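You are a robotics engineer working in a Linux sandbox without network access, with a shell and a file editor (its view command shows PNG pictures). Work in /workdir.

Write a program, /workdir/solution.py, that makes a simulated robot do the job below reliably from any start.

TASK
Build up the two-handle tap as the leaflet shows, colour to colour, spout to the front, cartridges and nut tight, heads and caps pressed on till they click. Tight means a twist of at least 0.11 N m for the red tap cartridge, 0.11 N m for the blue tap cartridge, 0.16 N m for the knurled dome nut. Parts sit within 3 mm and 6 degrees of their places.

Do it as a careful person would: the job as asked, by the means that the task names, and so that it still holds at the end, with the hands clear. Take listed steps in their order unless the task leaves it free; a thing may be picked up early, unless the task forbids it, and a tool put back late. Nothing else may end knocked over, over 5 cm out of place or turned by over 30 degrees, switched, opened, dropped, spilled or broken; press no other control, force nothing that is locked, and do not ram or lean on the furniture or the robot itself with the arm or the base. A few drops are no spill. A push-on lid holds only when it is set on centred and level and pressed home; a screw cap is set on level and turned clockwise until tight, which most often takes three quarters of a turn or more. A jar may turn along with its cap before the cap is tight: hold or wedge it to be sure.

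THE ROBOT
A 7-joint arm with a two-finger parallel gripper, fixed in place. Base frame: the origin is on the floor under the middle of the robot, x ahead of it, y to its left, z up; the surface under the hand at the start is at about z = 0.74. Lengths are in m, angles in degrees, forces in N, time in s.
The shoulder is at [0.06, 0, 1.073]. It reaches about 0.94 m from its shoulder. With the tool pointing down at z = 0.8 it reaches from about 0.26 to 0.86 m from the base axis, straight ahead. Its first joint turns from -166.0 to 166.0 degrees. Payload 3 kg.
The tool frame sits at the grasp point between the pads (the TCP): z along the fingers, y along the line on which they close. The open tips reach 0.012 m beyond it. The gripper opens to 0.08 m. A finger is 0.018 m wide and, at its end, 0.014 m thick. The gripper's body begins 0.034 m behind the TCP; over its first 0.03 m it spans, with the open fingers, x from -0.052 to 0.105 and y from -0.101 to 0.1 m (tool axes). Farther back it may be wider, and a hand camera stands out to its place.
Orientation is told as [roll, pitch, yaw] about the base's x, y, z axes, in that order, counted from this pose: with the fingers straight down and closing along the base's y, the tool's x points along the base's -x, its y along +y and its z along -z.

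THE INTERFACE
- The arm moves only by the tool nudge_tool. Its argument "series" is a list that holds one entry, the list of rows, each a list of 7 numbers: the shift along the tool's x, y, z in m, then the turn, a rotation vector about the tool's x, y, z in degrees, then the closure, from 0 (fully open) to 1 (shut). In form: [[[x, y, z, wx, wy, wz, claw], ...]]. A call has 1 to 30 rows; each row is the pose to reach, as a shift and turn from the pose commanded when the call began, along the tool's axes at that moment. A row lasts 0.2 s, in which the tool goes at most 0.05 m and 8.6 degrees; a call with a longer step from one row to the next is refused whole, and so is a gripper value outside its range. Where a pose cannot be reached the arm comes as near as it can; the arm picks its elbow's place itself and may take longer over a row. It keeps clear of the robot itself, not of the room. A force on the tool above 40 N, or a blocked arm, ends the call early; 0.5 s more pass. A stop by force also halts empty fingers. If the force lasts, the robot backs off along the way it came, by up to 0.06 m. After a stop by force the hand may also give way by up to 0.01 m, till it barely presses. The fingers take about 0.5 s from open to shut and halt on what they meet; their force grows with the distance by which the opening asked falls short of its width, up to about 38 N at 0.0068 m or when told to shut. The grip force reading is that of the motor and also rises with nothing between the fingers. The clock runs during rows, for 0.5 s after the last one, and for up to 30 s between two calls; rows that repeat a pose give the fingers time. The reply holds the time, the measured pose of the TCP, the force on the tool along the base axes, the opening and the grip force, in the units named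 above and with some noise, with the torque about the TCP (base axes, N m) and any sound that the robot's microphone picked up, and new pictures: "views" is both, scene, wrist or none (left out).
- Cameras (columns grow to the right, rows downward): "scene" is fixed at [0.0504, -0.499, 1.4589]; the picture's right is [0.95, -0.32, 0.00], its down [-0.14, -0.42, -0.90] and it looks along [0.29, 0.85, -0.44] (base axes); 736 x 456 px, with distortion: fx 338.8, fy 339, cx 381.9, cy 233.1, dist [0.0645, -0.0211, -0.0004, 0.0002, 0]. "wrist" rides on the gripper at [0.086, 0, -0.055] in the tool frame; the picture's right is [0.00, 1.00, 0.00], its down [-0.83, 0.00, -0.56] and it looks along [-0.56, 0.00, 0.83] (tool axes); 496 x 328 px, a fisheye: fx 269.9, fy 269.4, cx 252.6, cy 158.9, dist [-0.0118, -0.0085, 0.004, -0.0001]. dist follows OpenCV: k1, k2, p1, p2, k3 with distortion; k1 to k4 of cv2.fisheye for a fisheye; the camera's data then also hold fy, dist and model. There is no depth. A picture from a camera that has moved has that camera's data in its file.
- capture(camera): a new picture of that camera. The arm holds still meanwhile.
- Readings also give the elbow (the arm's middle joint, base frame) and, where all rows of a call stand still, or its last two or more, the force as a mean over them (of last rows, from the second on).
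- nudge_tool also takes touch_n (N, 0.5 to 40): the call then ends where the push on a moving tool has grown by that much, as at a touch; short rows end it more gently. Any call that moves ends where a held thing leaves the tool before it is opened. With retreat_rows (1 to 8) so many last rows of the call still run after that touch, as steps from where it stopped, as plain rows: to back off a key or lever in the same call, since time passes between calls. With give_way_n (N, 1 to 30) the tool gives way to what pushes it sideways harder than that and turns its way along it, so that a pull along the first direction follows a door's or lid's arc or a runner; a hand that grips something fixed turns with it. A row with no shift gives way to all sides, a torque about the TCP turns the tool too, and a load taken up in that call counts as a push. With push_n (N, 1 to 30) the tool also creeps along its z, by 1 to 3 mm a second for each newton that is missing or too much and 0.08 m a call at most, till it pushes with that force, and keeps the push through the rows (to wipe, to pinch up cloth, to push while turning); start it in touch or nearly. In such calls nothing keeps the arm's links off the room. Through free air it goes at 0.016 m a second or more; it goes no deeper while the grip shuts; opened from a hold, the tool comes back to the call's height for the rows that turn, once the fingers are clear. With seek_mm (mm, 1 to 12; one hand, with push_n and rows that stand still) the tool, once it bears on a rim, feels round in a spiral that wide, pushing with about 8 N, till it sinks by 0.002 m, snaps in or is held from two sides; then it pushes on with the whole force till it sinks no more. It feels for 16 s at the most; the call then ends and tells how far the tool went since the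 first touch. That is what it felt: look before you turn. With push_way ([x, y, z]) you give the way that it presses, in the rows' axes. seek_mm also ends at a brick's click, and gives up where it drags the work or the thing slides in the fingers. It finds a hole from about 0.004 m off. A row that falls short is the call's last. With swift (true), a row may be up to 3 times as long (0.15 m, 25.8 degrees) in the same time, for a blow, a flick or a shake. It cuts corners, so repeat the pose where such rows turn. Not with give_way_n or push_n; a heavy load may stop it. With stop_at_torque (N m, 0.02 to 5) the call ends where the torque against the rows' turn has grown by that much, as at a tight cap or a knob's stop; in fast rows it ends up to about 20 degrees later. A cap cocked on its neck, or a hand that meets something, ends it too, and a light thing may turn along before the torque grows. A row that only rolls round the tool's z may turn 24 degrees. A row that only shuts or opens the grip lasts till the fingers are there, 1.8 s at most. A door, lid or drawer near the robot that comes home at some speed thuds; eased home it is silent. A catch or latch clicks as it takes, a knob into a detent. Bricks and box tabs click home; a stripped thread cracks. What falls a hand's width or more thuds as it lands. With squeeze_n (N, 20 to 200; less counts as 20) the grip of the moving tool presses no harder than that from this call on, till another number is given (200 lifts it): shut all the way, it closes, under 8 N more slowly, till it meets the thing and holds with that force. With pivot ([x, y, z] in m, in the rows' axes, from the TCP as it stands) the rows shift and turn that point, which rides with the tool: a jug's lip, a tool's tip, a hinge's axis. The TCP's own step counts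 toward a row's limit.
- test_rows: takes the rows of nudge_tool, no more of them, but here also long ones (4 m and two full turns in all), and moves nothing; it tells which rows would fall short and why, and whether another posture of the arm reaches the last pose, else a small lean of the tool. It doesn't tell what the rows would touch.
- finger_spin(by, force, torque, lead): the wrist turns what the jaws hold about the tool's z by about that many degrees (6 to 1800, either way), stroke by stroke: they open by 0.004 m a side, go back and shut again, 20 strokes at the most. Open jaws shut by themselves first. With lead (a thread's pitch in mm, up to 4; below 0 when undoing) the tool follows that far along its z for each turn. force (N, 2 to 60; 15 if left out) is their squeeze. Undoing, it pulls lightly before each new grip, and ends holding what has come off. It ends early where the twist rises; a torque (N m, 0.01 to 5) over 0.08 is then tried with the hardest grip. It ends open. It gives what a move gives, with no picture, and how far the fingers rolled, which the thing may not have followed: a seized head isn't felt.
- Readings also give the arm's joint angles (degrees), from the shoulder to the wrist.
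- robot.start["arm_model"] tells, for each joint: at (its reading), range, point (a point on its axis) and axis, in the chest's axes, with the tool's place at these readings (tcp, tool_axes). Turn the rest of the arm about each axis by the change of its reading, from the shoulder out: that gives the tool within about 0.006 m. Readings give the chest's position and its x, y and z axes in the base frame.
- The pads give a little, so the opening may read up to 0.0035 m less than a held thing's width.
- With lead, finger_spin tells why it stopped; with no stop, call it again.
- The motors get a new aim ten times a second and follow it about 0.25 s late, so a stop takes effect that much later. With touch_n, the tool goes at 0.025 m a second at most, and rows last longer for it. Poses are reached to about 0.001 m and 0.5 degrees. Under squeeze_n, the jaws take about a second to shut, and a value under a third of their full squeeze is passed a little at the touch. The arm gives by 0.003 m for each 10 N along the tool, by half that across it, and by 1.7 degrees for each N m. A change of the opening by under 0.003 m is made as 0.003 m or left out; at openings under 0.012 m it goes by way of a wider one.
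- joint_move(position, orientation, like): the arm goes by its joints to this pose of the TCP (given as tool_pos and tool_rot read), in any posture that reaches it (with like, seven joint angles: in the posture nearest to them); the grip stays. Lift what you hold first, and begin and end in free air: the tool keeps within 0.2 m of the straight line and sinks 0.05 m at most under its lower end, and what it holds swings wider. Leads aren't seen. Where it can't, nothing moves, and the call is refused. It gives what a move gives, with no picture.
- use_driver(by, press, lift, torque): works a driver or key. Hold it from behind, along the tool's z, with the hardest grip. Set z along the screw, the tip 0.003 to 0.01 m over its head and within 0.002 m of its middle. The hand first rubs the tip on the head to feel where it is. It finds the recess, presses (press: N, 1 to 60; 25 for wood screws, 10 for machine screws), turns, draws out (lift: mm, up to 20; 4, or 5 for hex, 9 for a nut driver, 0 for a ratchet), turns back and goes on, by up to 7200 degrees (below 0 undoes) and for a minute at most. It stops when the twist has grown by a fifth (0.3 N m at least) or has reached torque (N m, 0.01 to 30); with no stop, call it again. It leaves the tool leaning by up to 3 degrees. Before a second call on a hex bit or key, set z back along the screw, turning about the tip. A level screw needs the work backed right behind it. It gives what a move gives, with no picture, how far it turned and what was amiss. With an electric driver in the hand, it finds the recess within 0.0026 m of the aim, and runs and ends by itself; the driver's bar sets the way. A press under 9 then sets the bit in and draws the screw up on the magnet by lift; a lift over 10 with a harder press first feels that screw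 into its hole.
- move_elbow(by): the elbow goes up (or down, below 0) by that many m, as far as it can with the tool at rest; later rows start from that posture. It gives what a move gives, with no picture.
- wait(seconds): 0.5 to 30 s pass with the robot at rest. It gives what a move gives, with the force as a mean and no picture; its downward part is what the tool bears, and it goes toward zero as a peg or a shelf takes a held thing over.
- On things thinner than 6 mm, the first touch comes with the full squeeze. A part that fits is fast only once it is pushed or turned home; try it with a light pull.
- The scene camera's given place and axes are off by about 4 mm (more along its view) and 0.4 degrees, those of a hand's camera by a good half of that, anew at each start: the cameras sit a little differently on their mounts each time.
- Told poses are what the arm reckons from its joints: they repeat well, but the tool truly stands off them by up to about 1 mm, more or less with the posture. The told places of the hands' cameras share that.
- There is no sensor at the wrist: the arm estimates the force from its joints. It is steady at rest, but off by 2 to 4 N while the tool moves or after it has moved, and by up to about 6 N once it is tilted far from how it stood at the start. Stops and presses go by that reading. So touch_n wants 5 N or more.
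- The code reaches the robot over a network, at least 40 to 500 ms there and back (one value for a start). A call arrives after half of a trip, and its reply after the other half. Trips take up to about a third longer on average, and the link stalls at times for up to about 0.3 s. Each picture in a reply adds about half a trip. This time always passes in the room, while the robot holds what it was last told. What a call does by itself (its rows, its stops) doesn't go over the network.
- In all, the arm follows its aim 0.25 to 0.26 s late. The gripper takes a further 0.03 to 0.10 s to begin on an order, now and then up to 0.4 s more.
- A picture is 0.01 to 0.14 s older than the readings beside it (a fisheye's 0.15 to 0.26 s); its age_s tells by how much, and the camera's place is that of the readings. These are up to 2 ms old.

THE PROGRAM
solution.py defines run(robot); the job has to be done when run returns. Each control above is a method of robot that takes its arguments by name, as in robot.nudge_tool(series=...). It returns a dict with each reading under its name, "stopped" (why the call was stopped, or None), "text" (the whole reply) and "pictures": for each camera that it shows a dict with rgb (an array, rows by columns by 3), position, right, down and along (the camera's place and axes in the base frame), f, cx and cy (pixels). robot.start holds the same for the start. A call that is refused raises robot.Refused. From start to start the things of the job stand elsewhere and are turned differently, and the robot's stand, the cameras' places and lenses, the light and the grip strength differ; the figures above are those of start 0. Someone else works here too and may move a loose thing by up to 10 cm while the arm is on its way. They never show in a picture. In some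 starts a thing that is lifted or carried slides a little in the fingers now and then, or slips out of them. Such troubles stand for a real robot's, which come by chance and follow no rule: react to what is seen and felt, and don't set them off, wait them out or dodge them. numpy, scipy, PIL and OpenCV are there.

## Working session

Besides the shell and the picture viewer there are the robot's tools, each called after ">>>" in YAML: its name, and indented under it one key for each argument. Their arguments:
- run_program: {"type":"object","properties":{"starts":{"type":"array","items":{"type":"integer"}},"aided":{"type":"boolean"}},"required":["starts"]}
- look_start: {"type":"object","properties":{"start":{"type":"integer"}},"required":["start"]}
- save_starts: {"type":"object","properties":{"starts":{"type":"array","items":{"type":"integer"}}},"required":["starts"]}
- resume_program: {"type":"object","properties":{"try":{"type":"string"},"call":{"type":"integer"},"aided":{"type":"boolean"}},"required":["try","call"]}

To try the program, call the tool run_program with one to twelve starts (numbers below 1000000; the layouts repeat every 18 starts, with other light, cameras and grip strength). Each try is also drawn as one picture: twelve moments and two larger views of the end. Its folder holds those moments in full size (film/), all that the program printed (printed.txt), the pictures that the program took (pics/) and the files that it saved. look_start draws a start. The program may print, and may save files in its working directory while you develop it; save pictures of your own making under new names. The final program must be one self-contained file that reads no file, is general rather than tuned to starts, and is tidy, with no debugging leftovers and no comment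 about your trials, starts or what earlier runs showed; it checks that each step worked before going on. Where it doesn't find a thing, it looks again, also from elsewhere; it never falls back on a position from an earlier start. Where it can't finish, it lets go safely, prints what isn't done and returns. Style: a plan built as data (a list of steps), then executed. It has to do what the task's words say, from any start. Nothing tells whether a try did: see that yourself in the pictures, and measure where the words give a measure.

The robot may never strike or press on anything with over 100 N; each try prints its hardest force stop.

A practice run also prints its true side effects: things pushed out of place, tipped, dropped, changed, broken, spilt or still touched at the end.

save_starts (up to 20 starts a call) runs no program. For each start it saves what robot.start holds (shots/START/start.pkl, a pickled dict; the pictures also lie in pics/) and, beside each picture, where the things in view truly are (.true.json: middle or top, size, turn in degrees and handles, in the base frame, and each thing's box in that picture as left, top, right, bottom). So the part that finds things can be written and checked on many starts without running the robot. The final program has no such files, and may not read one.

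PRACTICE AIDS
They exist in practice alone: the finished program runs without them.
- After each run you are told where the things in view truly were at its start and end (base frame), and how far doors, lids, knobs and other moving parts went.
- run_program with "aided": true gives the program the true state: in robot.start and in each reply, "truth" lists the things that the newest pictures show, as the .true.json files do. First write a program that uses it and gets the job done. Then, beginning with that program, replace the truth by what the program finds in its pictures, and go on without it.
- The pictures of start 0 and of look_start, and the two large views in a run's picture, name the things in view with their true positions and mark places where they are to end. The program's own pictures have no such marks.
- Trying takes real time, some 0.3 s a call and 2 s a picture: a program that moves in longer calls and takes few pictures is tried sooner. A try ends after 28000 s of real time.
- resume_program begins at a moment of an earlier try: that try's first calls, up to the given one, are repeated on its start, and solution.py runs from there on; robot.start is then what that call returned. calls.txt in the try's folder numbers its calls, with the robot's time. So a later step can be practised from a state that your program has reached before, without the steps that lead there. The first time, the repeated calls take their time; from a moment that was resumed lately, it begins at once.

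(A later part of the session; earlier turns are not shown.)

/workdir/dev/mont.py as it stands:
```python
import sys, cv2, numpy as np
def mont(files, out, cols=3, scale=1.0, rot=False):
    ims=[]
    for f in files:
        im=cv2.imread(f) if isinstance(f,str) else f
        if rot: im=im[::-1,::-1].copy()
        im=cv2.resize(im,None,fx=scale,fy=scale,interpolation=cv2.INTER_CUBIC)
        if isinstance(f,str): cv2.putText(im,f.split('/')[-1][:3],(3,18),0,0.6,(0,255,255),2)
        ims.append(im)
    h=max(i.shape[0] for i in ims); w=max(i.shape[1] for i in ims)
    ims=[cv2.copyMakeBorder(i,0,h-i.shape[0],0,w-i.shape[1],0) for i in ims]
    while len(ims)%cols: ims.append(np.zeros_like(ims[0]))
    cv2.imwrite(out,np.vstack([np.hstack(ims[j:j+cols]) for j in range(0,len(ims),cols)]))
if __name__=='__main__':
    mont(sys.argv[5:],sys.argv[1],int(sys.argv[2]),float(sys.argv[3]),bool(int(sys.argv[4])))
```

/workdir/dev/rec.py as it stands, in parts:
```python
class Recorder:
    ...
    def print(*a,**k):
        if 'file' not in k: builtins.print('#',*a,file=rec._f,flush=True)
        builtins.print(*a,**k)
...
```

>>> run_program:
  starts: [100,101,102,103,104,105,106,107,108,109]
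  aided: false

```text
start 100: the program ran to its end; ended at 1470 s after 1016 calls; force stops 0; side effects: none; picture: runs/050_start100/film.png
truly, at the start (base frame, m): base ring middle [0.123, 0.55, 0.744], turned 33.0 degrees; valve shroud middle [0.038, 0.791, 0.756], turned -91.0 degrees; base ring middle [0.094, 0.448, 0.744], turned 73.0 degrees; valve shroud middle [0.027, 0.569, 0.756], turned 152.0 degrees; glide ring middle [0.181, 0.462, 0.742], turned -15.0 degrees; glide ring middle [0.52, 0.511, 0.742], turned -90.0 degrees; swivel spout middle [0.636, 0.662, 0.794], turned 10.0 degrees; red tap cartridge middle [0.18, 0.631, 0.75], turned -90.0 degrees; red tap head middle [0.316, 0.421, 0.754], turned 11.0 degrees; red index cap middle [0.186, 0.548, 0.747], turned 174.0 degrees; blue tap cartridge middle [0.043, 0.646, 0.77], turned -5.0 degrees; blue tap head middle [0.244, 0.445, 0.754], turned -1.0 degrees; blue index cap middle [0.301, 0.527, 0.747], turned 13.0 degrees; knurled dome nut middle [0.41, 0.518, 0.752], turned 61.0 degrees
truly, at the end (base frame, m): base ring middle [0.44, 0.625, 0.788], turned -47.0 degrees; valve shroud middle [0.44, 0.624, 0.808], turned -32.0 degrees; base ring middle [0.26, 0.625, 0.788], turned 93.0 degrees; valve shroud middle [0.26, 0.625, 0.808], turned 102.0 degrees; glide ring middle [0.35, 0.625, 0.832], turned -116.0 degrees; swivel spout middle [0.349, 0.545, 0.828], turned -1.0 degrees; red tap head middle [0.26, 0.625, 0.84], turned -4.0 degrees; red index cap middle [0.26, 0.625, 0.855], turned -166.0 degrees; blue tap head middle [0.44, 0.625, 0.84], turned 29.0 degrees; blue index cap middle [0.44, 0.625, 0.855], turned 3.0 degrees; knurled dome nut middle [0.35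, 0.625, 0.846], turned 31.0 degrees; tap leaflet middle [0.35, 0.789, 0.873], turned 0.0 degrees; valve block middle [0.073, 0.644, 0.748], turned -5.0 degrees; green teat cover middle [-0.05, 0.42, 0.762], turned 0.0 degrees; vent tube middle [-0.057, 0.592, 0.784], turned 0.0 degrees; yellow teat cover middle [-0.05, 0.5, 0.762], turned 0.0 degrees
Setback: the red cartridge is not where it was.
Setback: the hand could not rise or lost its load.
Setback: the spout can't be gripped where it lies.
The tap is built up.

start 101: the program ran to its end; ended at 1358 s after 993 calls; force stops 0; side effects: none; picture: runs/050_start101/film.png
truly, at the start (base frame, m): base ring middle [0.044, 0.66, 0.744], turned -20.0 degrees; valve shroud middle [0.196, 0.608, 0.756], turned 120.0 degrees; base ring middle [0.027, 0.529, 0.744], turned 5.0 degrees; valve shroud middle [0.062, 0.833, 0.756], turned 1.0 degrees; glide ring middle [0.106, 0.531, 0.742], turned -176.0 degrees; glide ring middle [0.394, 0.597, 0.742], turned -33.0 degrees; swivel spout middle [0.606, 0.56, 0.775], turned 48.0 degrees; red tap cartridge middle [0.14, 0.74, 0.77], turned 0.0 degrees; red tap head middle [0.337, 0.526, 0.754], turned 66.0 degrees; red index cap middle [0.257, 0.58, 0.747], turned 105.0 degrees; blue tap cartridge middle [0.08, 0.74, 0.77], turned 0.0 degrees; blue tap head middle [0.249, 0.524, 0.754], turned -12.0 degrees; blue index cap middle [0.323, 0.638, 0.747], turned -25.0 degrees; knurled dome nut middle [0.475, 0.57, 0.752], turned -17.0 degrees
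truly, at the end (base frame, m): base ring middle [0.259, 0.726, 0.788], turned -91.0 degrees; valve shroud middle [0.259, 0.725, 0.808], turned 132.0 degrees; base ring middle [0.44, 0.726, 0.788], turned -104.0 degrees; valve shroud middle [0.148, 0.831, 0.76], turned 177.0 degrees; glide ring middle [0.106, 0.531, 0.742], turned -176.0 degrees; glide ring middle [0.394, 0.597, 0.742], turned -33.0 degrees; swivel spout middle [0.606, 0.56, 0.775], turned 48.0 degrees; red tap cartridge middle [0.26, 0.725, 0.813], turned 30.0 degrees; red tap head middle [0.337, 0.526, 0.754], turned 66.0 degrees; red index cap middle [0.257, 0.58, 0.747], turned 105.0 degrees; blue tap cartridge middle [0.44, 0.725, 0.813], turned -75.0 degrees; blue tap head middle [0.249, 0.524, 0.754], turned -12.0 degrees; blue index cap middle [0.323, 0.638, 0.747], turned -25.0 degrees; knurled dome nut middle [0.475, 0.57, 0.752], turned -17.0 degrees; green teat cover middle [-0.05, 0.52, 0.762], turned 0.0 degrees; valve block middle [0.11, 0.74, 0.748], turned 0.0 degrees
Setback: the hand was stopped in flight or lost its load.
Setback: the hand could not rise or lost its load.
Setback: the shroud can't be gripped where it lies.
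Setback: the shroud can't be gripped where it lies.
Setback: the shroud can't be gripped where it lies.
Setback: the shroud can't be gripped where it lies.
Setback: the shroud can't be gripped where it lies.
Giving up, as a step keeps going wrong. Not done:
  lay: shroud
  lay: glide ring
  clear front: spout
  lay: spout
  square spout: spout
  lay: glide ring
  screw on: dome nut
  square spout: spout
  click on: red head
  click on: blue head
  click on: red cap
  click on: blue cap

start 102: the program ran to its end; ended at 1220 s after 876 calls; force stops 1, the hardest at 54 N; side effects: none; picture: runs/050_start102/film.png
truly, at the start (base frame, m): base ring middle [0.219, 0.299, 0.744], turned 134.0 degrees; valve shroud middle [0.446, 0.531, 0.756], turned -173.0 degrees; base ring middle [0.362, 0.457, 0.744], turned -6.0 degrees; valve shroud middle [0.288, 0.256, 0.756], turned 179.0 degrees; glide ring middle [0.526, 0.051, 0.742], turned 136.0 degrees; glide ring middle [0.566, 0.001, 0.742], turned 44.0 degrees; swivel spout middle [0.725, -0.02, 0.768], turned 43.0 degrees; red tap cartridge middle [0.445, 0.388, 0.75], turned -126.0 degrees; red tap head middle [0.42, 0.11, 0.754], turned -153.0 degrees; red index cap middle [0.451, 0.246, 0.747], turned -70.0 degrees; blue tap cartridge middle [0.387, 0.346, 0.77], turned -74.0 degrees; blue tap head middle [0.351, 0.151, 0.754], turned 5.0 degrees; blue index cap middle [0.498, 0.195, 0.747], turned -49.0 degrees; knurled dome nut middle [0.55, 0.134, 0.752], turned 6.0 degrees
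truly, at the end (base frame, m): base ring middle [0.648, 0.166, 0.788], turned 44.0 degrees; valve shroud middle [0.647, 0.167, 0.808], turned 150.0 degrees; base ring middle [0.52, 0.293, 0.788], turned -65.0 degrees; valve shroud middle [0.52, 0.294, 0.808], turned 173.0 degrees; glide ring middle [0.583, 0.229, 0.832], turned 45.0 degrees; swivel spout middle [0.527, 0.173, 0.828], turned -45.0 degrees; red tap head middle [0.52, 0.293, 0.84], turned -42.0 degrees; red index cap middle [0.52, 0.294, 0.855], turned -92.0 degrees; blue tap head middle [0.647, 0.166, 0.84], turned -75.0 degrees; blue index cap middle [0.647, 0.166, 0.856], turned -62.0 degrees; knurled dome nut middle [0.583, 0.23, 0.846], turned 38.0 degrees; tap leaflet middle [0.71, 0.338, 0.873], turned -45.0 degrees; valve block middle [0.395, 0.318, 0.748], turned -74.0 degrees; spout rest middle [0.732, -0.021, 0.763], turned -26.0 degrees
Setback: the hand was stopped in flight or lost its load.
Setback: the blue head is not where it was.
The tap is built up.

start 103: the program ran to its end; ended at 1043 s after 714 calls; force stops 1, the hardest at 40 N; side effects: none; picture: runs/050_start103/film.png
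truly, at the start (base frame, m): base ring middle [0.056, 0.489, 0.744], turned 86.0 degrees; valve shroud middle [0.126, 0.397, 0.756], turned -134.0 degrees; base ring middle [0.146, 0.499, 0.744], turned -15.0 degrees; valve shroud middle [0.095, 0.722, 0.756], turned -68.0 degrees; glide ring middle [0.493, 0.358, 0.742], turned 100.0 degrees; glide ring middle [0.416, 0.439, 0.742], turned 136.0 degrees; swivel spout middle [0.576, 0.478, 0.77], turned 25.0 degrees; red tap cartridge middle [0.175, 0.58, 0.75], turned 81.0 degrees; red tap head middle [0.338, 0.401, 0.754], turned -179.0 degrees; red index cap middle [0.266, 0.49, 0.747], turned 22.0 degrees; blue tap cartridge middle [0.08, 0.59, 0.77], turned 0.0 degrees; blue tap head middle [0.231, 0.405, 0.754], turned 36.0 degrees; blue index cap middle [0.356, 0.479, 0.747], turned 9.0 degrees; knurled dome nut middle [0.496, 0.48, 0.752], turned -5.0 degrees; vent tube middle [-0.057, 0.542, 0.784], turned 0.0 degrees; valve block middle [0.11, 0.59, 0.748], turned 0.0 degrees
truly, at the end (base frame, m): base ring middle [0.44, 0.575, 0.788], turned -64.0 degrees; valve shroud middle [0.26, 0.575, 0.808], turned -114.0 degrees; base ring middle [0.26, 0.575, 0.788], turned 16.0 degrees; valve shroud middle [0.44, 0.575, 0.808], turned 15.0 degrees; swivel spout middle [0.349, 0.495, 0.828], turned -1.0 degrees; red tap head middle [0.26, 0.575, 0.84], turned -169.0 degrees; red index cap middle [0.26, 0.575, 0.855], turned -68.0 degrees; blue tap head middle [0.44, 0.575, 0.84], turned 57.0 degrees; blue index cap middle [0.44, 0.575, 0.855], turned 20.0 degrees; knurled dome nut middle [0.35, 0.575, 0.846], turned -53.0 degrees; tap leaflet middle [0.35, 0.739, 0.873], turned 0.0 degrees; valve block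 middle [0.11, 0.59, 0.748], turned 1.0 degrees; spout rest middle [0.584, 0.499, 0.763], turned -13.0 degrees; vent tube middle [-0.057, 0.542, 0.784], turned 0.0 degrees
The tap is built up.

start 104: the program ran to its end; ended at 1437 s after 920 calls; force stops 0; side effects: none; picture: runs/050_start104/film.png
truly, at the start (base frame, m): base ring middle [0.435, 0.408, 0.744], turned -45.0 degrees; valve shroud middle [0.415, 0.322, 0.756], turned -60.0 degrees; base ring middle [0.53, 0.602, 0.744], turned 28.0 degrees; valve shroud middle [0.278, 0.385, 0.756], turned -172.0 degrees; glide ring middle [0.903, 0.111, 0.742], turned 131.0 degrees; glide ring middle [0.678, 0.116, 0.742], turned -61.0 degrees; swivel spout middle [0.694, 0.096, 0.755], turned -126.0 degrees; red tap cartridge middle [0.535, 0.438, 0.75], turned -134.0 degrees; red tap head middle [0.522, 0.159, 0.754], turned 19.0 degrees; red index cap middle [0.516, 0.288, 0.747], turned -57.0 degrees; blue tap cartridge middle [0.445, 0.532, 0.77], turned -36.0 degrees; blue tap head middle [0.461, 0.243, 0.754], turned -35.0 degrees; blue index cap middle [0.59, 0.244, 0.747], turned 33.0 degrees; knurled dome nut middle [0.628, 0.146, 0.752], turned -86.0 degrees
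truly, at the end (base frame, m): base ring middle [0.59, 0.365, 0.788], turned -35.0 degrees; valve shroud middle [0.59, 0.365, 0.808], turned -61.0 degrees; base ring middle [0.717, 0.237, 0.788], turned 78.0 degrees; valve shroud middle [0.718, 0.236, 0.808], turned 168.0 degrees; glide ring middle [0.655, 0.301, 0.832], turned 14.0 degrees; glide ring middle [0.655, 0.301, 0.787], turned -133.0 degrees; swivel spout middle [0.597, 0.244, 0.828], turned -46.0 degrees; red tap head middle [0.59, 0.364, 0.84], turned 14.0 degrees; red index cap middle [0.591, 0.364, 0.855], turned -88.0 degrees; blue tap head middle [0.718, 0.237, 0.84], turned 4.0 degrees; blue index cap middle [0.718, 0.237, 0.855], turned 24.0 degrees; knurled dome nut middle [0.654, 0.301, 0.846], turned -142.0 degrees; tap leaflet middle [0.771, 0.417, 0.873], turned -45.0 degrees; valve block middle [0.47, 0.515, 0.748], turned -36.0 degrees; spout rest middle [0.763, 0.07, 0.763], turned -44.0 degrees
Setback: the fingers met something over the base ring.
The tap is built up.

start 105: the program ran to its end; ended at 1784 s after 1509 calls; force stops 0; side effects: tp valve hot on the floor; picture: runs/050_start105/film.png
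truly, at the start (base frame, m): base ring middle [0.63, 0.582, 0.744], turned 49.0 degrees; valve shroud middle [0.364, 0.394, 0.756], turned 162.0 degrees; base ring middle [0.484, 0.352, 0.744], turned -57.0 degrees; valve shroud middle [0.56, 0.613, 0.756], turned 10.0 degrees; glide ring middle [0.405, 0.305, 0.742], turned 179.0 degrees; glide ring middle [0.749, 0.119, 0.742], turned 52.0 degrees; swivel spout middle [0.818, 0.013, 0.771], turned -165.0 degrees; red tap cartridge middle [0.594, 0.419, 0.75], turned 175.0 degrees; red tap head middle [0.688, 0.174, 0.754], turned 96.0 degrees; red index cap middle [0.532, 0.259, 0.747], turned -43.0 degrees; blue tap cartridge middle [0.542, 0.503, 0.77], turned -45.0 degrees; blue tap head middle [0.571, 0.141, 0.754], turned -80.0 degrees; blue index cap middle [0.582, 0.267, 0.747], turned -32.0 degrees; knurled dome nut middle [0.643, 0.112, 0.752], turned 6.0 degrees
truly, at the end (base frame, m): base ring middle [0.661, 0.365, 0.788], turned 65.0 degrees; valve shroud middle [0.364, 0.394, 0.756], turned 162.0 degrees; base ring middle [0.789, 0.237, 0.788], turned -150.0 degrees; valve shroud middle [0.56, 0.613, 0.756], turned 10.0 degrees; glide ring middle [0.405, 0.305, 0.742], turned 179.0 degrees; glide ring middle [0.749, 0.119, 0.742], turned 52.0 degrees; swivel spout middle [0.818, 0.013, 0.771], turned -165.0 degrees; red tap cartridge middle [0.174, 0.352, 0.01], turned -70.0 degrees; red tap head middle [0.688, 0.174, 0.754], turned 96.0 degrees; red index cap middle [0.532, 0.259, 0.747], turned -43.0 degrees; blue tap cartridge middle [0.788, 0.237, 0.813], turned -133.0 degrees; blue tap head middle [0.571, 0.141, 0.754], turned -80.0 degrees; blue index cap middle [0.582, 0.267, 0.747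], turned -32.0 degrees; knurled dome nut middle [0.643, 0.112, 0.752], turned 6.0 degrees; valve block middle [0.563, 0.482, 0.748], turned -45.0 degrees; green teat cover middle [0.297, 0.438, 0.762], turned -45.0 degrees
Setback: the hand could not rise or lost its load.
Setback: the hand was stopped in flight or lost its load.
Setback: no red cartridge is in sight.
Setback: no red cartridge is in sight.
Setback: no red cartridge is in sight.
Setback: no red cartridge is in sight.
Setback: no red cartridge is in sight.
Setback: the red cartridge takes too long to find.
Giving up, as a step keeps going wrong. Not done:
  screw on: red cartridge
  lay: shroud
  lay: shroud
  lay: glide ring
  clear front: spout
  lay: spout
  square spout: spout
  lay: glide ring
  screw on: dome nut
  square spout: spout
  click on: red head
  click on: blue head
  click on: red cap
  click on: blue cap

start 106: the program ran to its end; ended at 1083 s after 662 calls; force stops 1, the hardest at 54 N; side effects: none; picture: runs/050_start106/film.png
truly, at the start (base frame, m): base ring middle [0.333, -0.067, 0.744], turned -106.0 degrees; valve shroud middle [0.382, -0.283, 0.756], turned 92.0 degrees; base ring middle [0.667, 0.046, 0.744], turned -94.0 degrees; valve shroud middle [0.381, 0.05, 0.756], turned -94.0 degrees; glide ring middle [0.446, -0.615, 0.742], turned -98.0 degrees; glide ring middle [0.302, -0.378, 0.742], turned 52.0 degrees; swivel spout middle [0.48, -0.5, 0.767], turned -180.0 degrees; red tap cartridge middle [0.496, -0.055, 0.77], turned -114.0 degrees; red tap head middle [0.304, -0.254, 0.754], turned -99.0 degrees; red index cap middle [0.379, -0.171, 0.747], turned -174.0 degrees; blue tap cartridge middle [0.52, 0.0, 0.77], turned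 -114.0 degrees; blue tap head middle [0.305, -0.183, 0.754], turned -121.0 degrees; blue index cap middle [0.444, -0.171, 0.747], turned -79.0 degrees; knurled dome nut middle [0.376, -0.385, 0.752], turned 141.0 degrees; tap leaflet middle [0.698, -0.254, 0.873], turned -91.0 degrees; valve block middle [0.508, -0.027, 0.748], turned -114.0 degrees
truly, at the end (base frame, m): base ring middle [0.526, -0.34, 0.788], turned -146.0 degrees; valve shroud middle [0.525, -0.159, 0.808], turned 133.0 degrees; base ring middle [0.525, -0.159, 0.788], turned -145.0 degrees; valve shroud middle [0.525, -0.34, 0.808], turned 156.0 degrees; glide ring middle [0.525, -0.25, 0.832], turned -58.0 degrees; glide ring middle [0.525, -0.25, 0.787], turned 82.0 degrees; swivel spout middle [0.445, -0.25, 0.828], turned -90.0 degrees; red tap head middle [0.525, -0.16, 0.84], turned -48.0 degrees; red index cap middle [0.525, -0.16, 0.855], turned -103.0 degrees; blue tap head middle [0.525, -0.34, 0.84], turned -91.0 degrees; blue index cap middle [0.525, -0.34, 0.855], turned -129.0 degrees; knurled dome nut middle [0.525, -0.25, 0.846], turned 179.0 degrees; tap leaflet middle [0.698, -0.254, 0.873], turned -91.0 degrees; valve block middle [0.508, -0.027, 0.748], turned -114.0 degrees; spout rest middle [0.467, -0.482, 0.763], turned -97.0 degrees
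Setback: the base ring is not where it was.
The tap is built up.

start 107: the program ran to its end; ended at 1276 s after 865 calls; force stops 0; side effects: none; picture: runs/050_start107/film.png
truly, at the start (base frame, m): base ring middle [0.124, 0.488, 0.744], turned -61.0 degrees; valve shroud middle [0.025, 0.512, 0.756], turned 74.0 degrees; base ring middle [0.05, 0.797, 0.744], turned -115.0 degrees; valve shroud middle [0.146, 0.567, 0.756], turned 127.0 degrees; glide ring middle [0.458, 0.569, 0.742], turned 84.0 degrees; glide ring middle [0.469, 0.491, 0.742], turned 145.0 degrees; swivel spout middle [0.598, 0.611, 0.775], turned -65.0 degrees; red tap cartridge middle [0.186, 0.678, 0.75], turned 85.0 degrees; red tap head middle [0.327, 0.481, 0.754], turned 13.0 degrees; red index cap middle [0.236, 0.525, 0.747], turned -19.0 degrees; blue tap cartridge middle [0.08, 0.69, 0.77], turned 0.0 degrees; blue tap head middle [0.229, 0.462, 0.754], turned 62.0 degrees; blue index cap middle [0.276, 0.585, 0.747], turned -3.0 degrees; knurled dome nut middle [0.362, 0.57, 0.752], turned 54.0 degrees
truly, at the end (base frame, m): base ring middle [0.26, 0.676, 0.788], turned -49.0 degrees; valve shroud middle [0.44, 0.676, 0.808], turned -14.0 degrees; base ring middle [0.44, 0.676, 0.788], turned 116.0 degrees; valve shroud middle [0.26, 0.675, 0.808], turned 147.0 degrees; swivel spout middle [0.35, 0.594, 0.828], turned 0.0 degrees; red tap head middle [0.26, 0.675, 0.84], turned 23.0 degrees; red index cap middle [0.26, 0.675, 0.855], turned 42.0 degrees; blue tap head middle [0.44, 0.675, 0.84], turned 75.0 degrees; blue index cap middle [0.44, 0.675, 0.855], turned -21.0 degrees; knurled dome nut middle [0.35, 0.675, 0.846], turned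 69.0 degrees; valve block middle [0.111, 0.69, 0.748], turned 0.0 degrees; green teat cover middle [-0.05, 0.47, 0.762], turned 0.0 degrees; yellow teat cover middle [-0.05, 0.55, 0.762], turned 0.0 degrees
Setback: the hand was stopped in flight or lost its load.
The tap is built up.

start 108: the program ran to its end; ended at 1411 s after 717 calls; force stops 0; side effects: none; picture: runs/050_start108/film.png
truly, at the start (base frame, m): base ring middle [0.293, 0.201, 0.744], turned -57.0 degrees; valve shroud middle [0.327, 0.34, 0.756], turned -67.0 degrees; base ring middle [0.243, 0.266, 0.744], turned 96.0 degrees; valve shroud middle [0.418, 0.266, 0.756], turned -172.0 degrees; glide ring middle [0.578, -0.02, 0.742], turned -141.0 degrees; glide ring middle [0.563, 0.048, 0.742], turned -69.0 degrees; swivel spout middle [0.861, -0.102, 0.755], turned 70.0 degrees; red tap cartridge middle [0.481, 0.354, 0.77], turned -45.0 degrees; red tap head middle [0.502, 0.0, 0.754], turned -24.0 degrees; red index cap middle [0.489, 0.189, 0.747], turned -21.0 degrees; blue tap cartridge middle [0.438, 0.396, 0.77], turned -45.0 degrees; blue tap head middle [0.407, 0.152, 0.754], turned -53.0 degrees; blue index cap middle [0.502, 0.122, 0.747], turned -17.0 degrees; knurled dome nut middle [0.707, 0.014, 0.752], turned -36.0 degrees
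truly, at the end (base frame, m): base ring middle [0.555, 0.259, 0.788], turned -57.0 degrees; valve shroud middle [0.682, 0.131, 0.808], turned 174.0 degrees; base ring middle [0.682, 0.131, 0.788], turned 6.0 degrees; valve shroud middle [0.555, 0.258, 0.808], turned -152.0 degrees; glide ring middle [0.619, 0.194, 0.832], turned -166.0 degrees; swivel spout middle [0.561, 0.138, 0.828], turned -46.0 degrees; red tap head middle [0.555, 0.258, 0.84], turned -34.0 degrees; red index cap middle [0.555, 0.258, 0.856], turned -29.0 degrees; blue tap head middle [0.682, 0.131, 0.84], turned -35.0 degrees; blue index cap middle [0.682, 0.131, 0.855], turned 22.0 degrees; knurled dome nut middle [0.619, 0.194, 0.846], turned 39.0 degrees; tap leaflet middle [0.72, 0.327, 0.873], turned -46.0 degrees; valve block middle [0.46, 0.375, 0.748], turned -45.0 degrees; spout rest middle [0.767, -0.035, 0.763], turned -42.0 degrees
Setback: the blue cap is not where it was.
The tap is built up.

start 109: the program ran to its end; ended at 1184 s after 759 calls; force stops 0; side effects: none; picture: runs/050_start109/film.png
truly, at the start (base frame, m): base ring middle [0.228, 0.499, 0.744], turned 1.0 degrees; valve shroud middle [0.222, 0.399, 0.756], turned 61.0 degrees; base ring middle [0.05, 0.739, 0.744], turned -108.0 degrees; valve shroud middle [0.09, 0.546, 0.756], turned 175.0 degrees; glide ring middle [0.584, 0.437, 0.742], turned -93.0 degrees; glide ring middle [0.375, 0.543, 0.742], turned -93.0 degrees; swivel spout middle [0.685, 0.555, 0.794], turned -18.0 degrees; red tap cartridge middle [0.191, 0.617, 0.77], turned -4.0 degrees; red tap head middle [0.457, 0.419, 0.754], turned -39.0 degrees; red index cap middle [0.294, 0.546, 0.747], turned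 -22.0 degrees; blue tap cartridge middle [0.132, 0.621, 0.77], turned -4.0 degrees; blue tap head middle [0.312, 0.437, 0.754], turned -8.0 degrees; blue index cap middle [0.491, 0.542, 0.747], turned -2.0 degrees; knurled dome nut middle [0.594, 0.512, 0.752], turned 97.0 degrees
truly, at the end (base frame, m): base ring middle [0.31, 0.626, 0.788], turned 31.0 degrees; valve shroud middle [0.31, 0.626, 0.808], turned 91.0 degrees; base ring middle [0.49, 0.626, 0.788], turned 166.0 degrees; valve shroud middle [0.49, 0.625, 0.808], turned 126.0 degrees; swivel spout middle [0.4, 0.545, 0.828], turned 0.0 degrees; red tap head middle [0.31, 0.625, 0.84], turned -49.0 degrees; red index cap middle [0.31, 0.625, 0.855], turned -13.0 degrees; blue tap head middle [0.49, 0.625, 0.84], turned 52.0 degrees; blue index cap middle [0.49, 0.625, 0.856], turned -72.0 degrees; knurled dome nut middle [0.4, 0.625, 0.846], turned 159.0 degrees; valve block middle [0.162, 0.619, 0.748], turned -4.0 degrees; green teat cover middle [0.0, 0.42, 0.762], turned 0.0 degrees; tap leaflet middle [0.4, 0.785, 0.873], turned -1.0 degrees; yellow teat cover middle [0.0, 0.5, 0.762], turned 0.0 degrees; vent tube middle [-0.007, 0.592, 0.784], turned 0.0 degrees
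Setback: the base ring does not go onto its place.
The tap is built up.
```

```bash
cd /workdir; ls runs/050_start101; head -c 1500 runs/050_start101/calls.txt; for s in 100 101 102 103 104 105 106 107 108 109; do echo "== $s"; grep -niE "left the|slip|force on|blocked|thud" runs/050_start$s/calls.txt | cut -c1-260 | head -8; done
```

```text
calls.txt
film
film.png
pics
printed.txt
solution.py
1 16.6 s nudge_tool
2 17.4 s nudge_tool
3 17.6 s test_rows
4 17.7 s test_rows
5 19.9 s nudge_tool
6 20.7 s nudge_tool
7 20.9 s test_rows
8 21.0 s test_rows
9 23.3 s nudge_tool
10 24.1 s nudge_tool
11 24.2 s test_rows
12 24.4 s test_rows
13 26.2 s nudge_tool
14 27.0 s nudge_tool
15 27.1 s test_rows
16 27.2 s test_rows
17 28.6 s nudge_tool
18 29.4 s nudge_tool
19 29.6 s test_rows
20 29.7 s test_rows
21 32.1 s nudge_tool
22 32.9 s nudge_tool
23 34.6 s nudge_tool
24 34.7 s test_rows
25 34.8 s test_rows
26 36.7 s nudge_tool
27 37.5 s nudge_tool
28 37.7 s test_rows
29 37.8 s test_rows
30 39.8 s nudge_tool
31 40.6 s nudge_tool
32 40.8 s test_rows
33 40.9 s test_rows
34 42.3 s nudge_tool
35 43.1 s nudge_tool
36 43.2 s test_rows
37 43.4 s test_rows
38 45.5 s nudge_tool
39 46.3 s nudge_tool
40 46.4 s test_rows
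41 46.5 s test_rows
42 48.4 s nudge_tool
43 49.2 s nudge_tool
44 49.3 s test_rows
45 49.4 s test_rows
46 51.9 s nudge_tool
47 52.6 s nudge_tool
48 52.8 s test_rows
49 52.9 s test_rows
50 54.3 s nudge_tool
51 55.1 s nudge_tool
52 55.3 s test_rows
53 55.4 s test_rows
54 57.4 s nudge_tool
55 58.4 s nudge_tool
56 58.5 s test_rows
57 58.6 s test_rows
58 60.6 s nudge_tool
59 61.4 s nudge_tool
60 61.6 s test_rows
61 61.7 s test_rows
62 64.0 s nudge_tool
63 64.8 s nudge_tool
64 64.9 s test_rows
65 65.0 s test_rows
66 66.7 s nudge_tool
67 67.5 s nudge_tool
68 84.7 s test_rows
69 85.7 s nudge_tool
70 85.8 s test_rows
71 89.0 s nudge_tool
72 89.8 s nudge_tool
73 90.0 s test_rows
74 91.0 s n== 100
== 101
== 102
== 103
== 104
== 105
== 106
== 107
== 108
== 109
```

View /workdir/runs/050_start101/film.png

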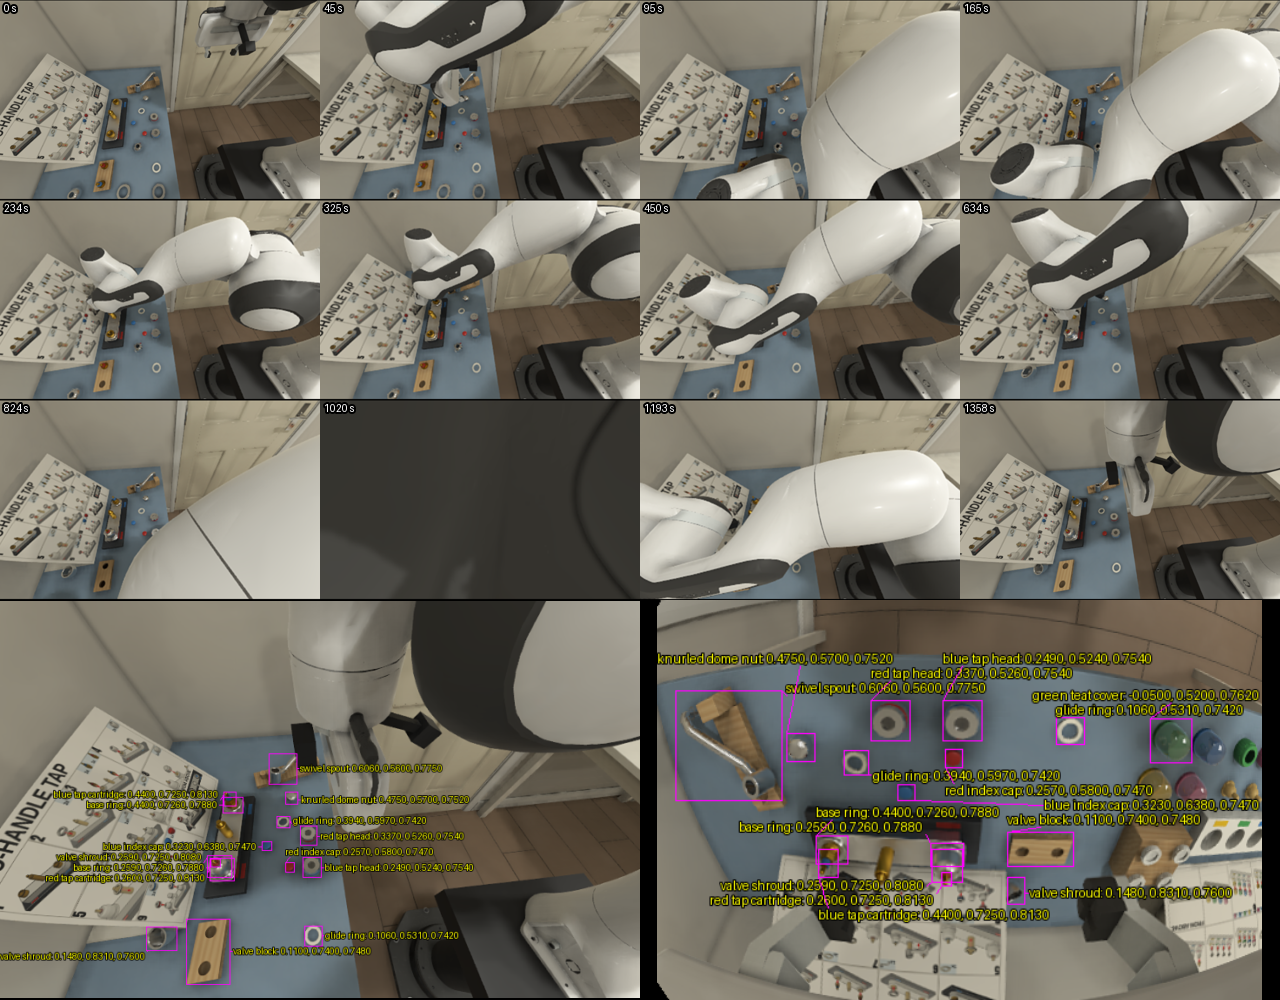

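View /workdir/runs/050_start105/film.png

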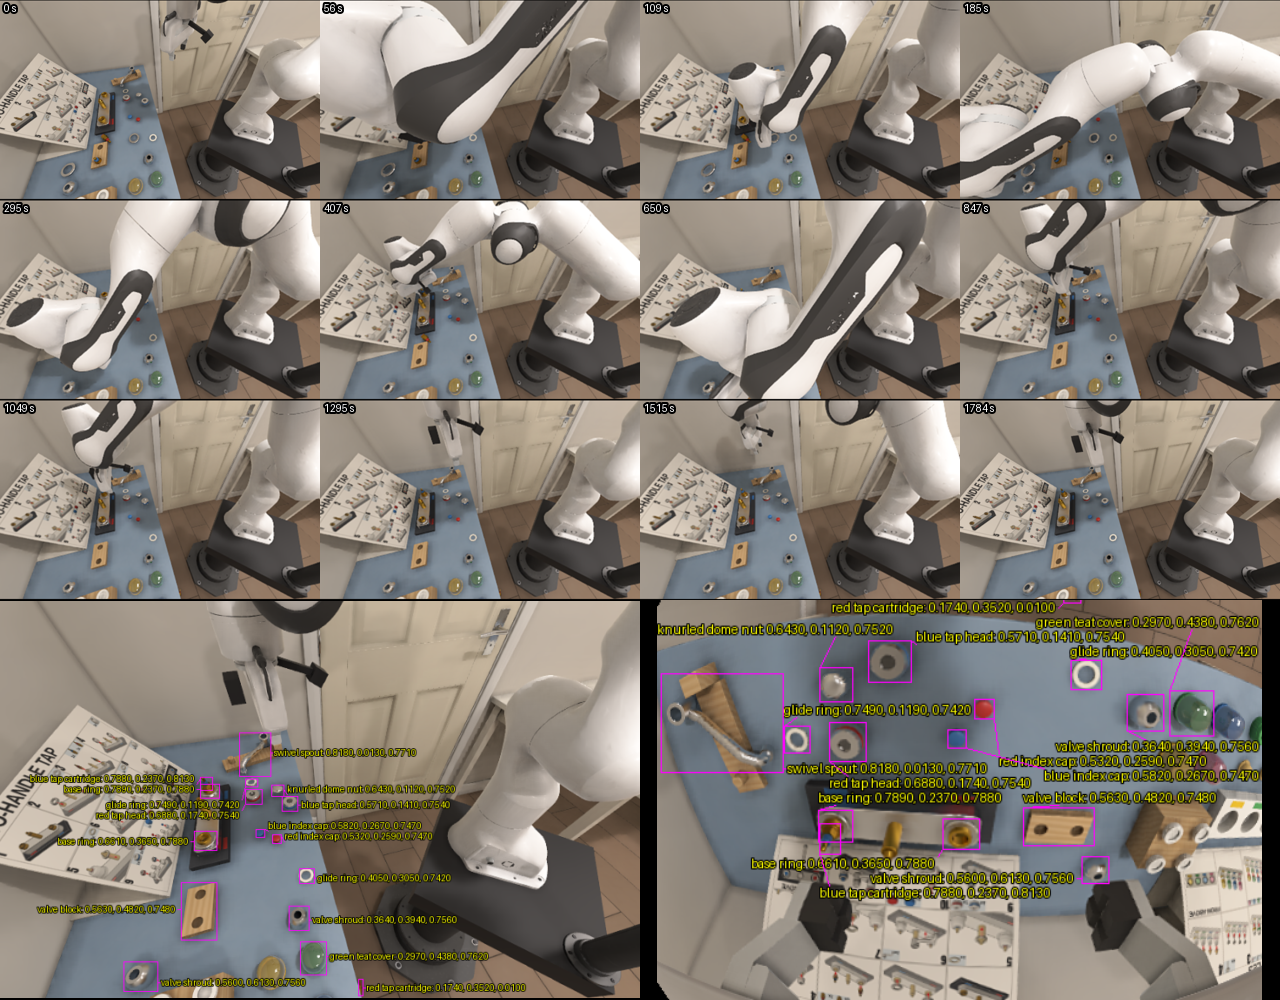

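```bash
cd /workdir; ls runs/050_start105/pics | head -8; ls runs/050_start105/pics | wc -l; cat runs/050_start105/pics/010_wrist.json; echo; cat dev/v2.py; grep -l -i "left the\|leaves\|slipped" runs/*/trace.txt | head -30; grep -h -i "stopped" runs/04[5-9]*/trace.txt | grep -vi "touch\|felt" | cut -c1-330 | head -30
```

```text
000_scene.json
000_scene.png
000_wrist.json
000_wrist.png
003_wrist.json
003_wrist.png
007_wrist.json
007_wrist.png
628

import sys,cv2,numpy as np
sys.path.insert(0,'/workdir/dev')
from mont import mont
ims=[]
for j in sys.argv[2:]:
    im=cv2.imread(f'/workdir/runs/{sys.argv[1]}/pics/{int(j):03d}_wrist.png'); im=np.clip(im*1.3,0,255).astype(np.uint8).copy(); cv2.putText(im,str(j),(5,22),0,0.8,(0,255,255),2); ims.append(im)
mont(ims,'/workdir/dev/m.png',3)
runs/030_start8/trace.txt
runs/031_start8/trace.txt
runs/036_start0/trace.txt
runs/036_start1/trace.txt
runs/037_start0/trace.txt
runs/038_start0/trace.txt
runs/039_start0/trace.txt
runs/039_start1/trace.txt
runs/039_start8/trace.txt
runs/042_start0/trace.txt
runs/042_start1/trace.txt
runs/042_start8/trace.txt
runs/045_start8/trace.txt
runs/049_start12/trace.txt
runs/049_start2/trace.txt
81 nudge_tool series=11rows claw1.00 t87.5 p[0.243, 0.6362, 0.8276] r[-0.4, -0.3, 121.3] F[1.6, 0.5, 0.5] Tz-0.2 w0.0129 j[79, 38, -6, 101, 6, 40, -51] stopped in row 11: the held thing left the tool; the commanded pose is now the measured one
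# Setback: the hand was stopped in flight or lost its load.
359 nudge_tool series=4rows claw1.00 t472.2 p[0.2597, 0.6256, 0.8487] r[0.6, -0.3, 121.1] F[0.7, -1.4, -0.1] Tz0.06 w0.0 j[64, 36, 10, 102, -7, 43, -44] stopped in row 4: the held thing left the tool; the commanded pose is now the measured one
# Setback: the hand was stopped in flight or lost its load.
864 nudge_tool series=1rows claw1.00 squeeze_n=22 t1397.2 p[0.2719, 0.4297, 0.7587] r[0.1, -0.1, 83.7] F[0.5, -0.9, 1.1] Tz0.18 w0.0428 j[58, 27, 4, 139, -7, 14, -15] mean force: [0.72, -0.99, 2.49] | stopped in row 1: the force on the tool passed its limit at 40 N (the readings are from after the stop); the commanded pose is no
1442 nudge_tool series=8rows claw1.00 push_n=10 push_way=[-0.7615383075367368, 0.0011311820478286383, 0.6481189139203218] t2252.0 p[0.5767, 0.2013, 0.7717] r[0.0, 49.3, 89.7] F[0.1, -0.3, -2.9] Tz0.66 w0.0349 j[64, 52, -35, 103, -14, 62, -46] the forearm leant on something, up to 13 N | stopped in row 1: the arm was blocked; the
1443 nudge_tool series=20rows claw1.00 push_n=10 push_way=[-0.7581343361976522, 1.1102230246251565e-16, 0.6520984038303921] t2259.8 p[0.5763, 0.2009, 0.7699] r[0.1, 48.8, 89.6] F[-0.2, 1.7, -2.0] Tz0.56 w0.0349 j[64, 52, -34, 103, -14, 62, -46] the forearm leant on something, up to 12 N | stopped in row 1: the arm was blocked; t
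1444 nudge_tool series=1rows claw1.00 t2265.2 p[0.5758, 0.2007, 0.769] r[0.2, 48.5, 89.6] F[-0.8, 0.3, -2.8] Tz0.68 w0.0349 j[64, 52, -34, 103, -14, 61, -46] the forearm leant on something, up to 15 N | stopped in row 1: the arm was blocked; the commanded pose is now the measured one
1445 nudge_tool series=1rows claw1.00 t2268.6 p[0.5758, 0.2003, 0.7682] r[0.2, 48.3, 89.6] F[-1.2, -0.5, -2.6] Tz0.58 w0.0349 j[64, 52, -34, 103, -14, 61, -46] mean force: [-0.59, -0.47, -2.03] | the forearm leant on something, up to 15 N | stopped in row 1: the arm was blocked; the commanded pose is now the measured one
1447 nudge_tool series=1rows claw0.46 t2275.3 p[0.575, 0.1997, 0.7671] r[0.3, 48.0, 89.6] F[-0.3, 0.2, -1.5] Tz0.4 w0.043 j[64, 52, -34, 104, -13, 61, -46] mean force: [-0.08, 0.77, -2.34] | the forearm leant on something, up to 15 N | stopped in row 1: the arm was blocked (hand on something outside); the commanded pose is now t
1480 nudge_tool series=1rows claw1.00 squeeze_n=22 t2328.6 p[0.5548, -0.0521, 0.7577] r[0.2, -0.3, 4.0] F[1.3, 2.0, 0.8] Tz0.23 w0.0433 j[3, 29, -7, 135, 14, 16, -20] mean force: [2.12, 1.56, 3.51] | stopped in row 1: the force on the tool passed its limit at 40 N (the readings are from after the stop); the commanded pose is nowcat: runs/050_start105/pics/010_wrist.json: No such file or directory
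```

```bash
cd /workdir; cat runs/050_start105/pics/007_wrist.json; echo; python - <<'EOF'
import json,glob,os,numpy as np
for st,tap,yaw,lo,hi in ((105,(0.725,0.301),-45,130,260),(101,(0.35,0.725),0,130,330)):
    print(st)
    c,s=np.cos(np.radians(yaw)),np.sin(np.radians(yaw))
    for f in sorted(glob.glob(f'runs/050_start{st}/pics/*_wrist.json'),key=lambda f:int(os.path.basename(f).split('_')[0])):
        n=int(os.path.basename(f).split('_')[0]); d=json.load(open(f))
        if not lo<=n<=hi+80: continue
        p=np.array(d['position']); a=np.array(d['along']); g=p+a*(0.75-p[2])/a[2]; q=g[:2]-tap
        print(n,'h',round(p[2]-0.74,3),'looks at',round(1e3*(c*q[0]+s*q[1])),round(1e3*(-s*q[0]+c*q[1])),end=' | ')
    print()
EOF
```

```text
{"position": [0.6042, 0.3293, 0.9707], "right": [0.253, 0.9675, -0.0015], "down": [0.8006, -0.2085, 0.5617], "along": [0.5431, -0.1433, -0.8273], "f": 269.9, "cx": 252.6, "cy": 158.9, "fy": 269.4, "dist": [-0.0118, -0.0085, 0.004, -0.0001], "model": "fisheye", "age_s": 0.158}
105
131 h 0.338 looks at -328 -100 | 136 h 0.359 looks at -328 78 | 140 h 0.359 looks at -300 76 | 145 h 0.345 looks at -304 -62 | 149 h 0.314 looks at -99 -107 | 153 h 0.247 looks at 2 -6 | 158 h 0.142 looks at -269 131 | 162 h 0.15 looks at -266 129 | 167 h 0.196 looks at -263 130 | 173 h 0.117 looks at -260 139 | 191 h 0.13 looks at -81 22 | 196 h 0.167 looks at -207 -135 | 200 h 0.152 looks at -206 -139 | 204 h 0.166 looks at -203 -135 | 208 h 0.151 looks at -201 -133 | 214 h 0.156 looks at -253 -100 | 217 h 0.131 looks at -203 -135 | 232 h 0.144 looks at 92 5 | 240 h 0.179 looks at -330 62 | 243 h 0.134 looks at -272 14 | 
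101
130 h 0.12 looks at 99 8 | 137 h 0.173 looks at -338 101 | 140 h 0.121 looks at -279 26 | 237 h 0.179 looks at -227 87 | 240 h 0.135 looks at -210 14 | 307 h 0.166 looks at -173 -56 | 310 h 0.131 looks at -153 -121 | 329 h 0.165 looks at -100 18 | 334 h 0.11 looks at -281 125 | 349 h 0.296 looks at 244 -52 | 353 h 0.297 looks at 250 -56 | 357 h 0.295 looks at 218 -125 | 362 h 0.323 looks at 1 -171 | 366 h 0.323 looks at -219 -170 | 370 h 0.338 looks at -328 -100 | 374 h 0.345 looks at -326 77 | 378 h 0.359 looks at -299 78 | 382 h 0.345 looks at -302 -63 | 386 h 0.313 looks at -100 -106 | 390 h 0.246 looks at 0 -7 | 395 h 0.13 looks at -324 162 | 408 h 0.13 looks at -299 157 | 
```

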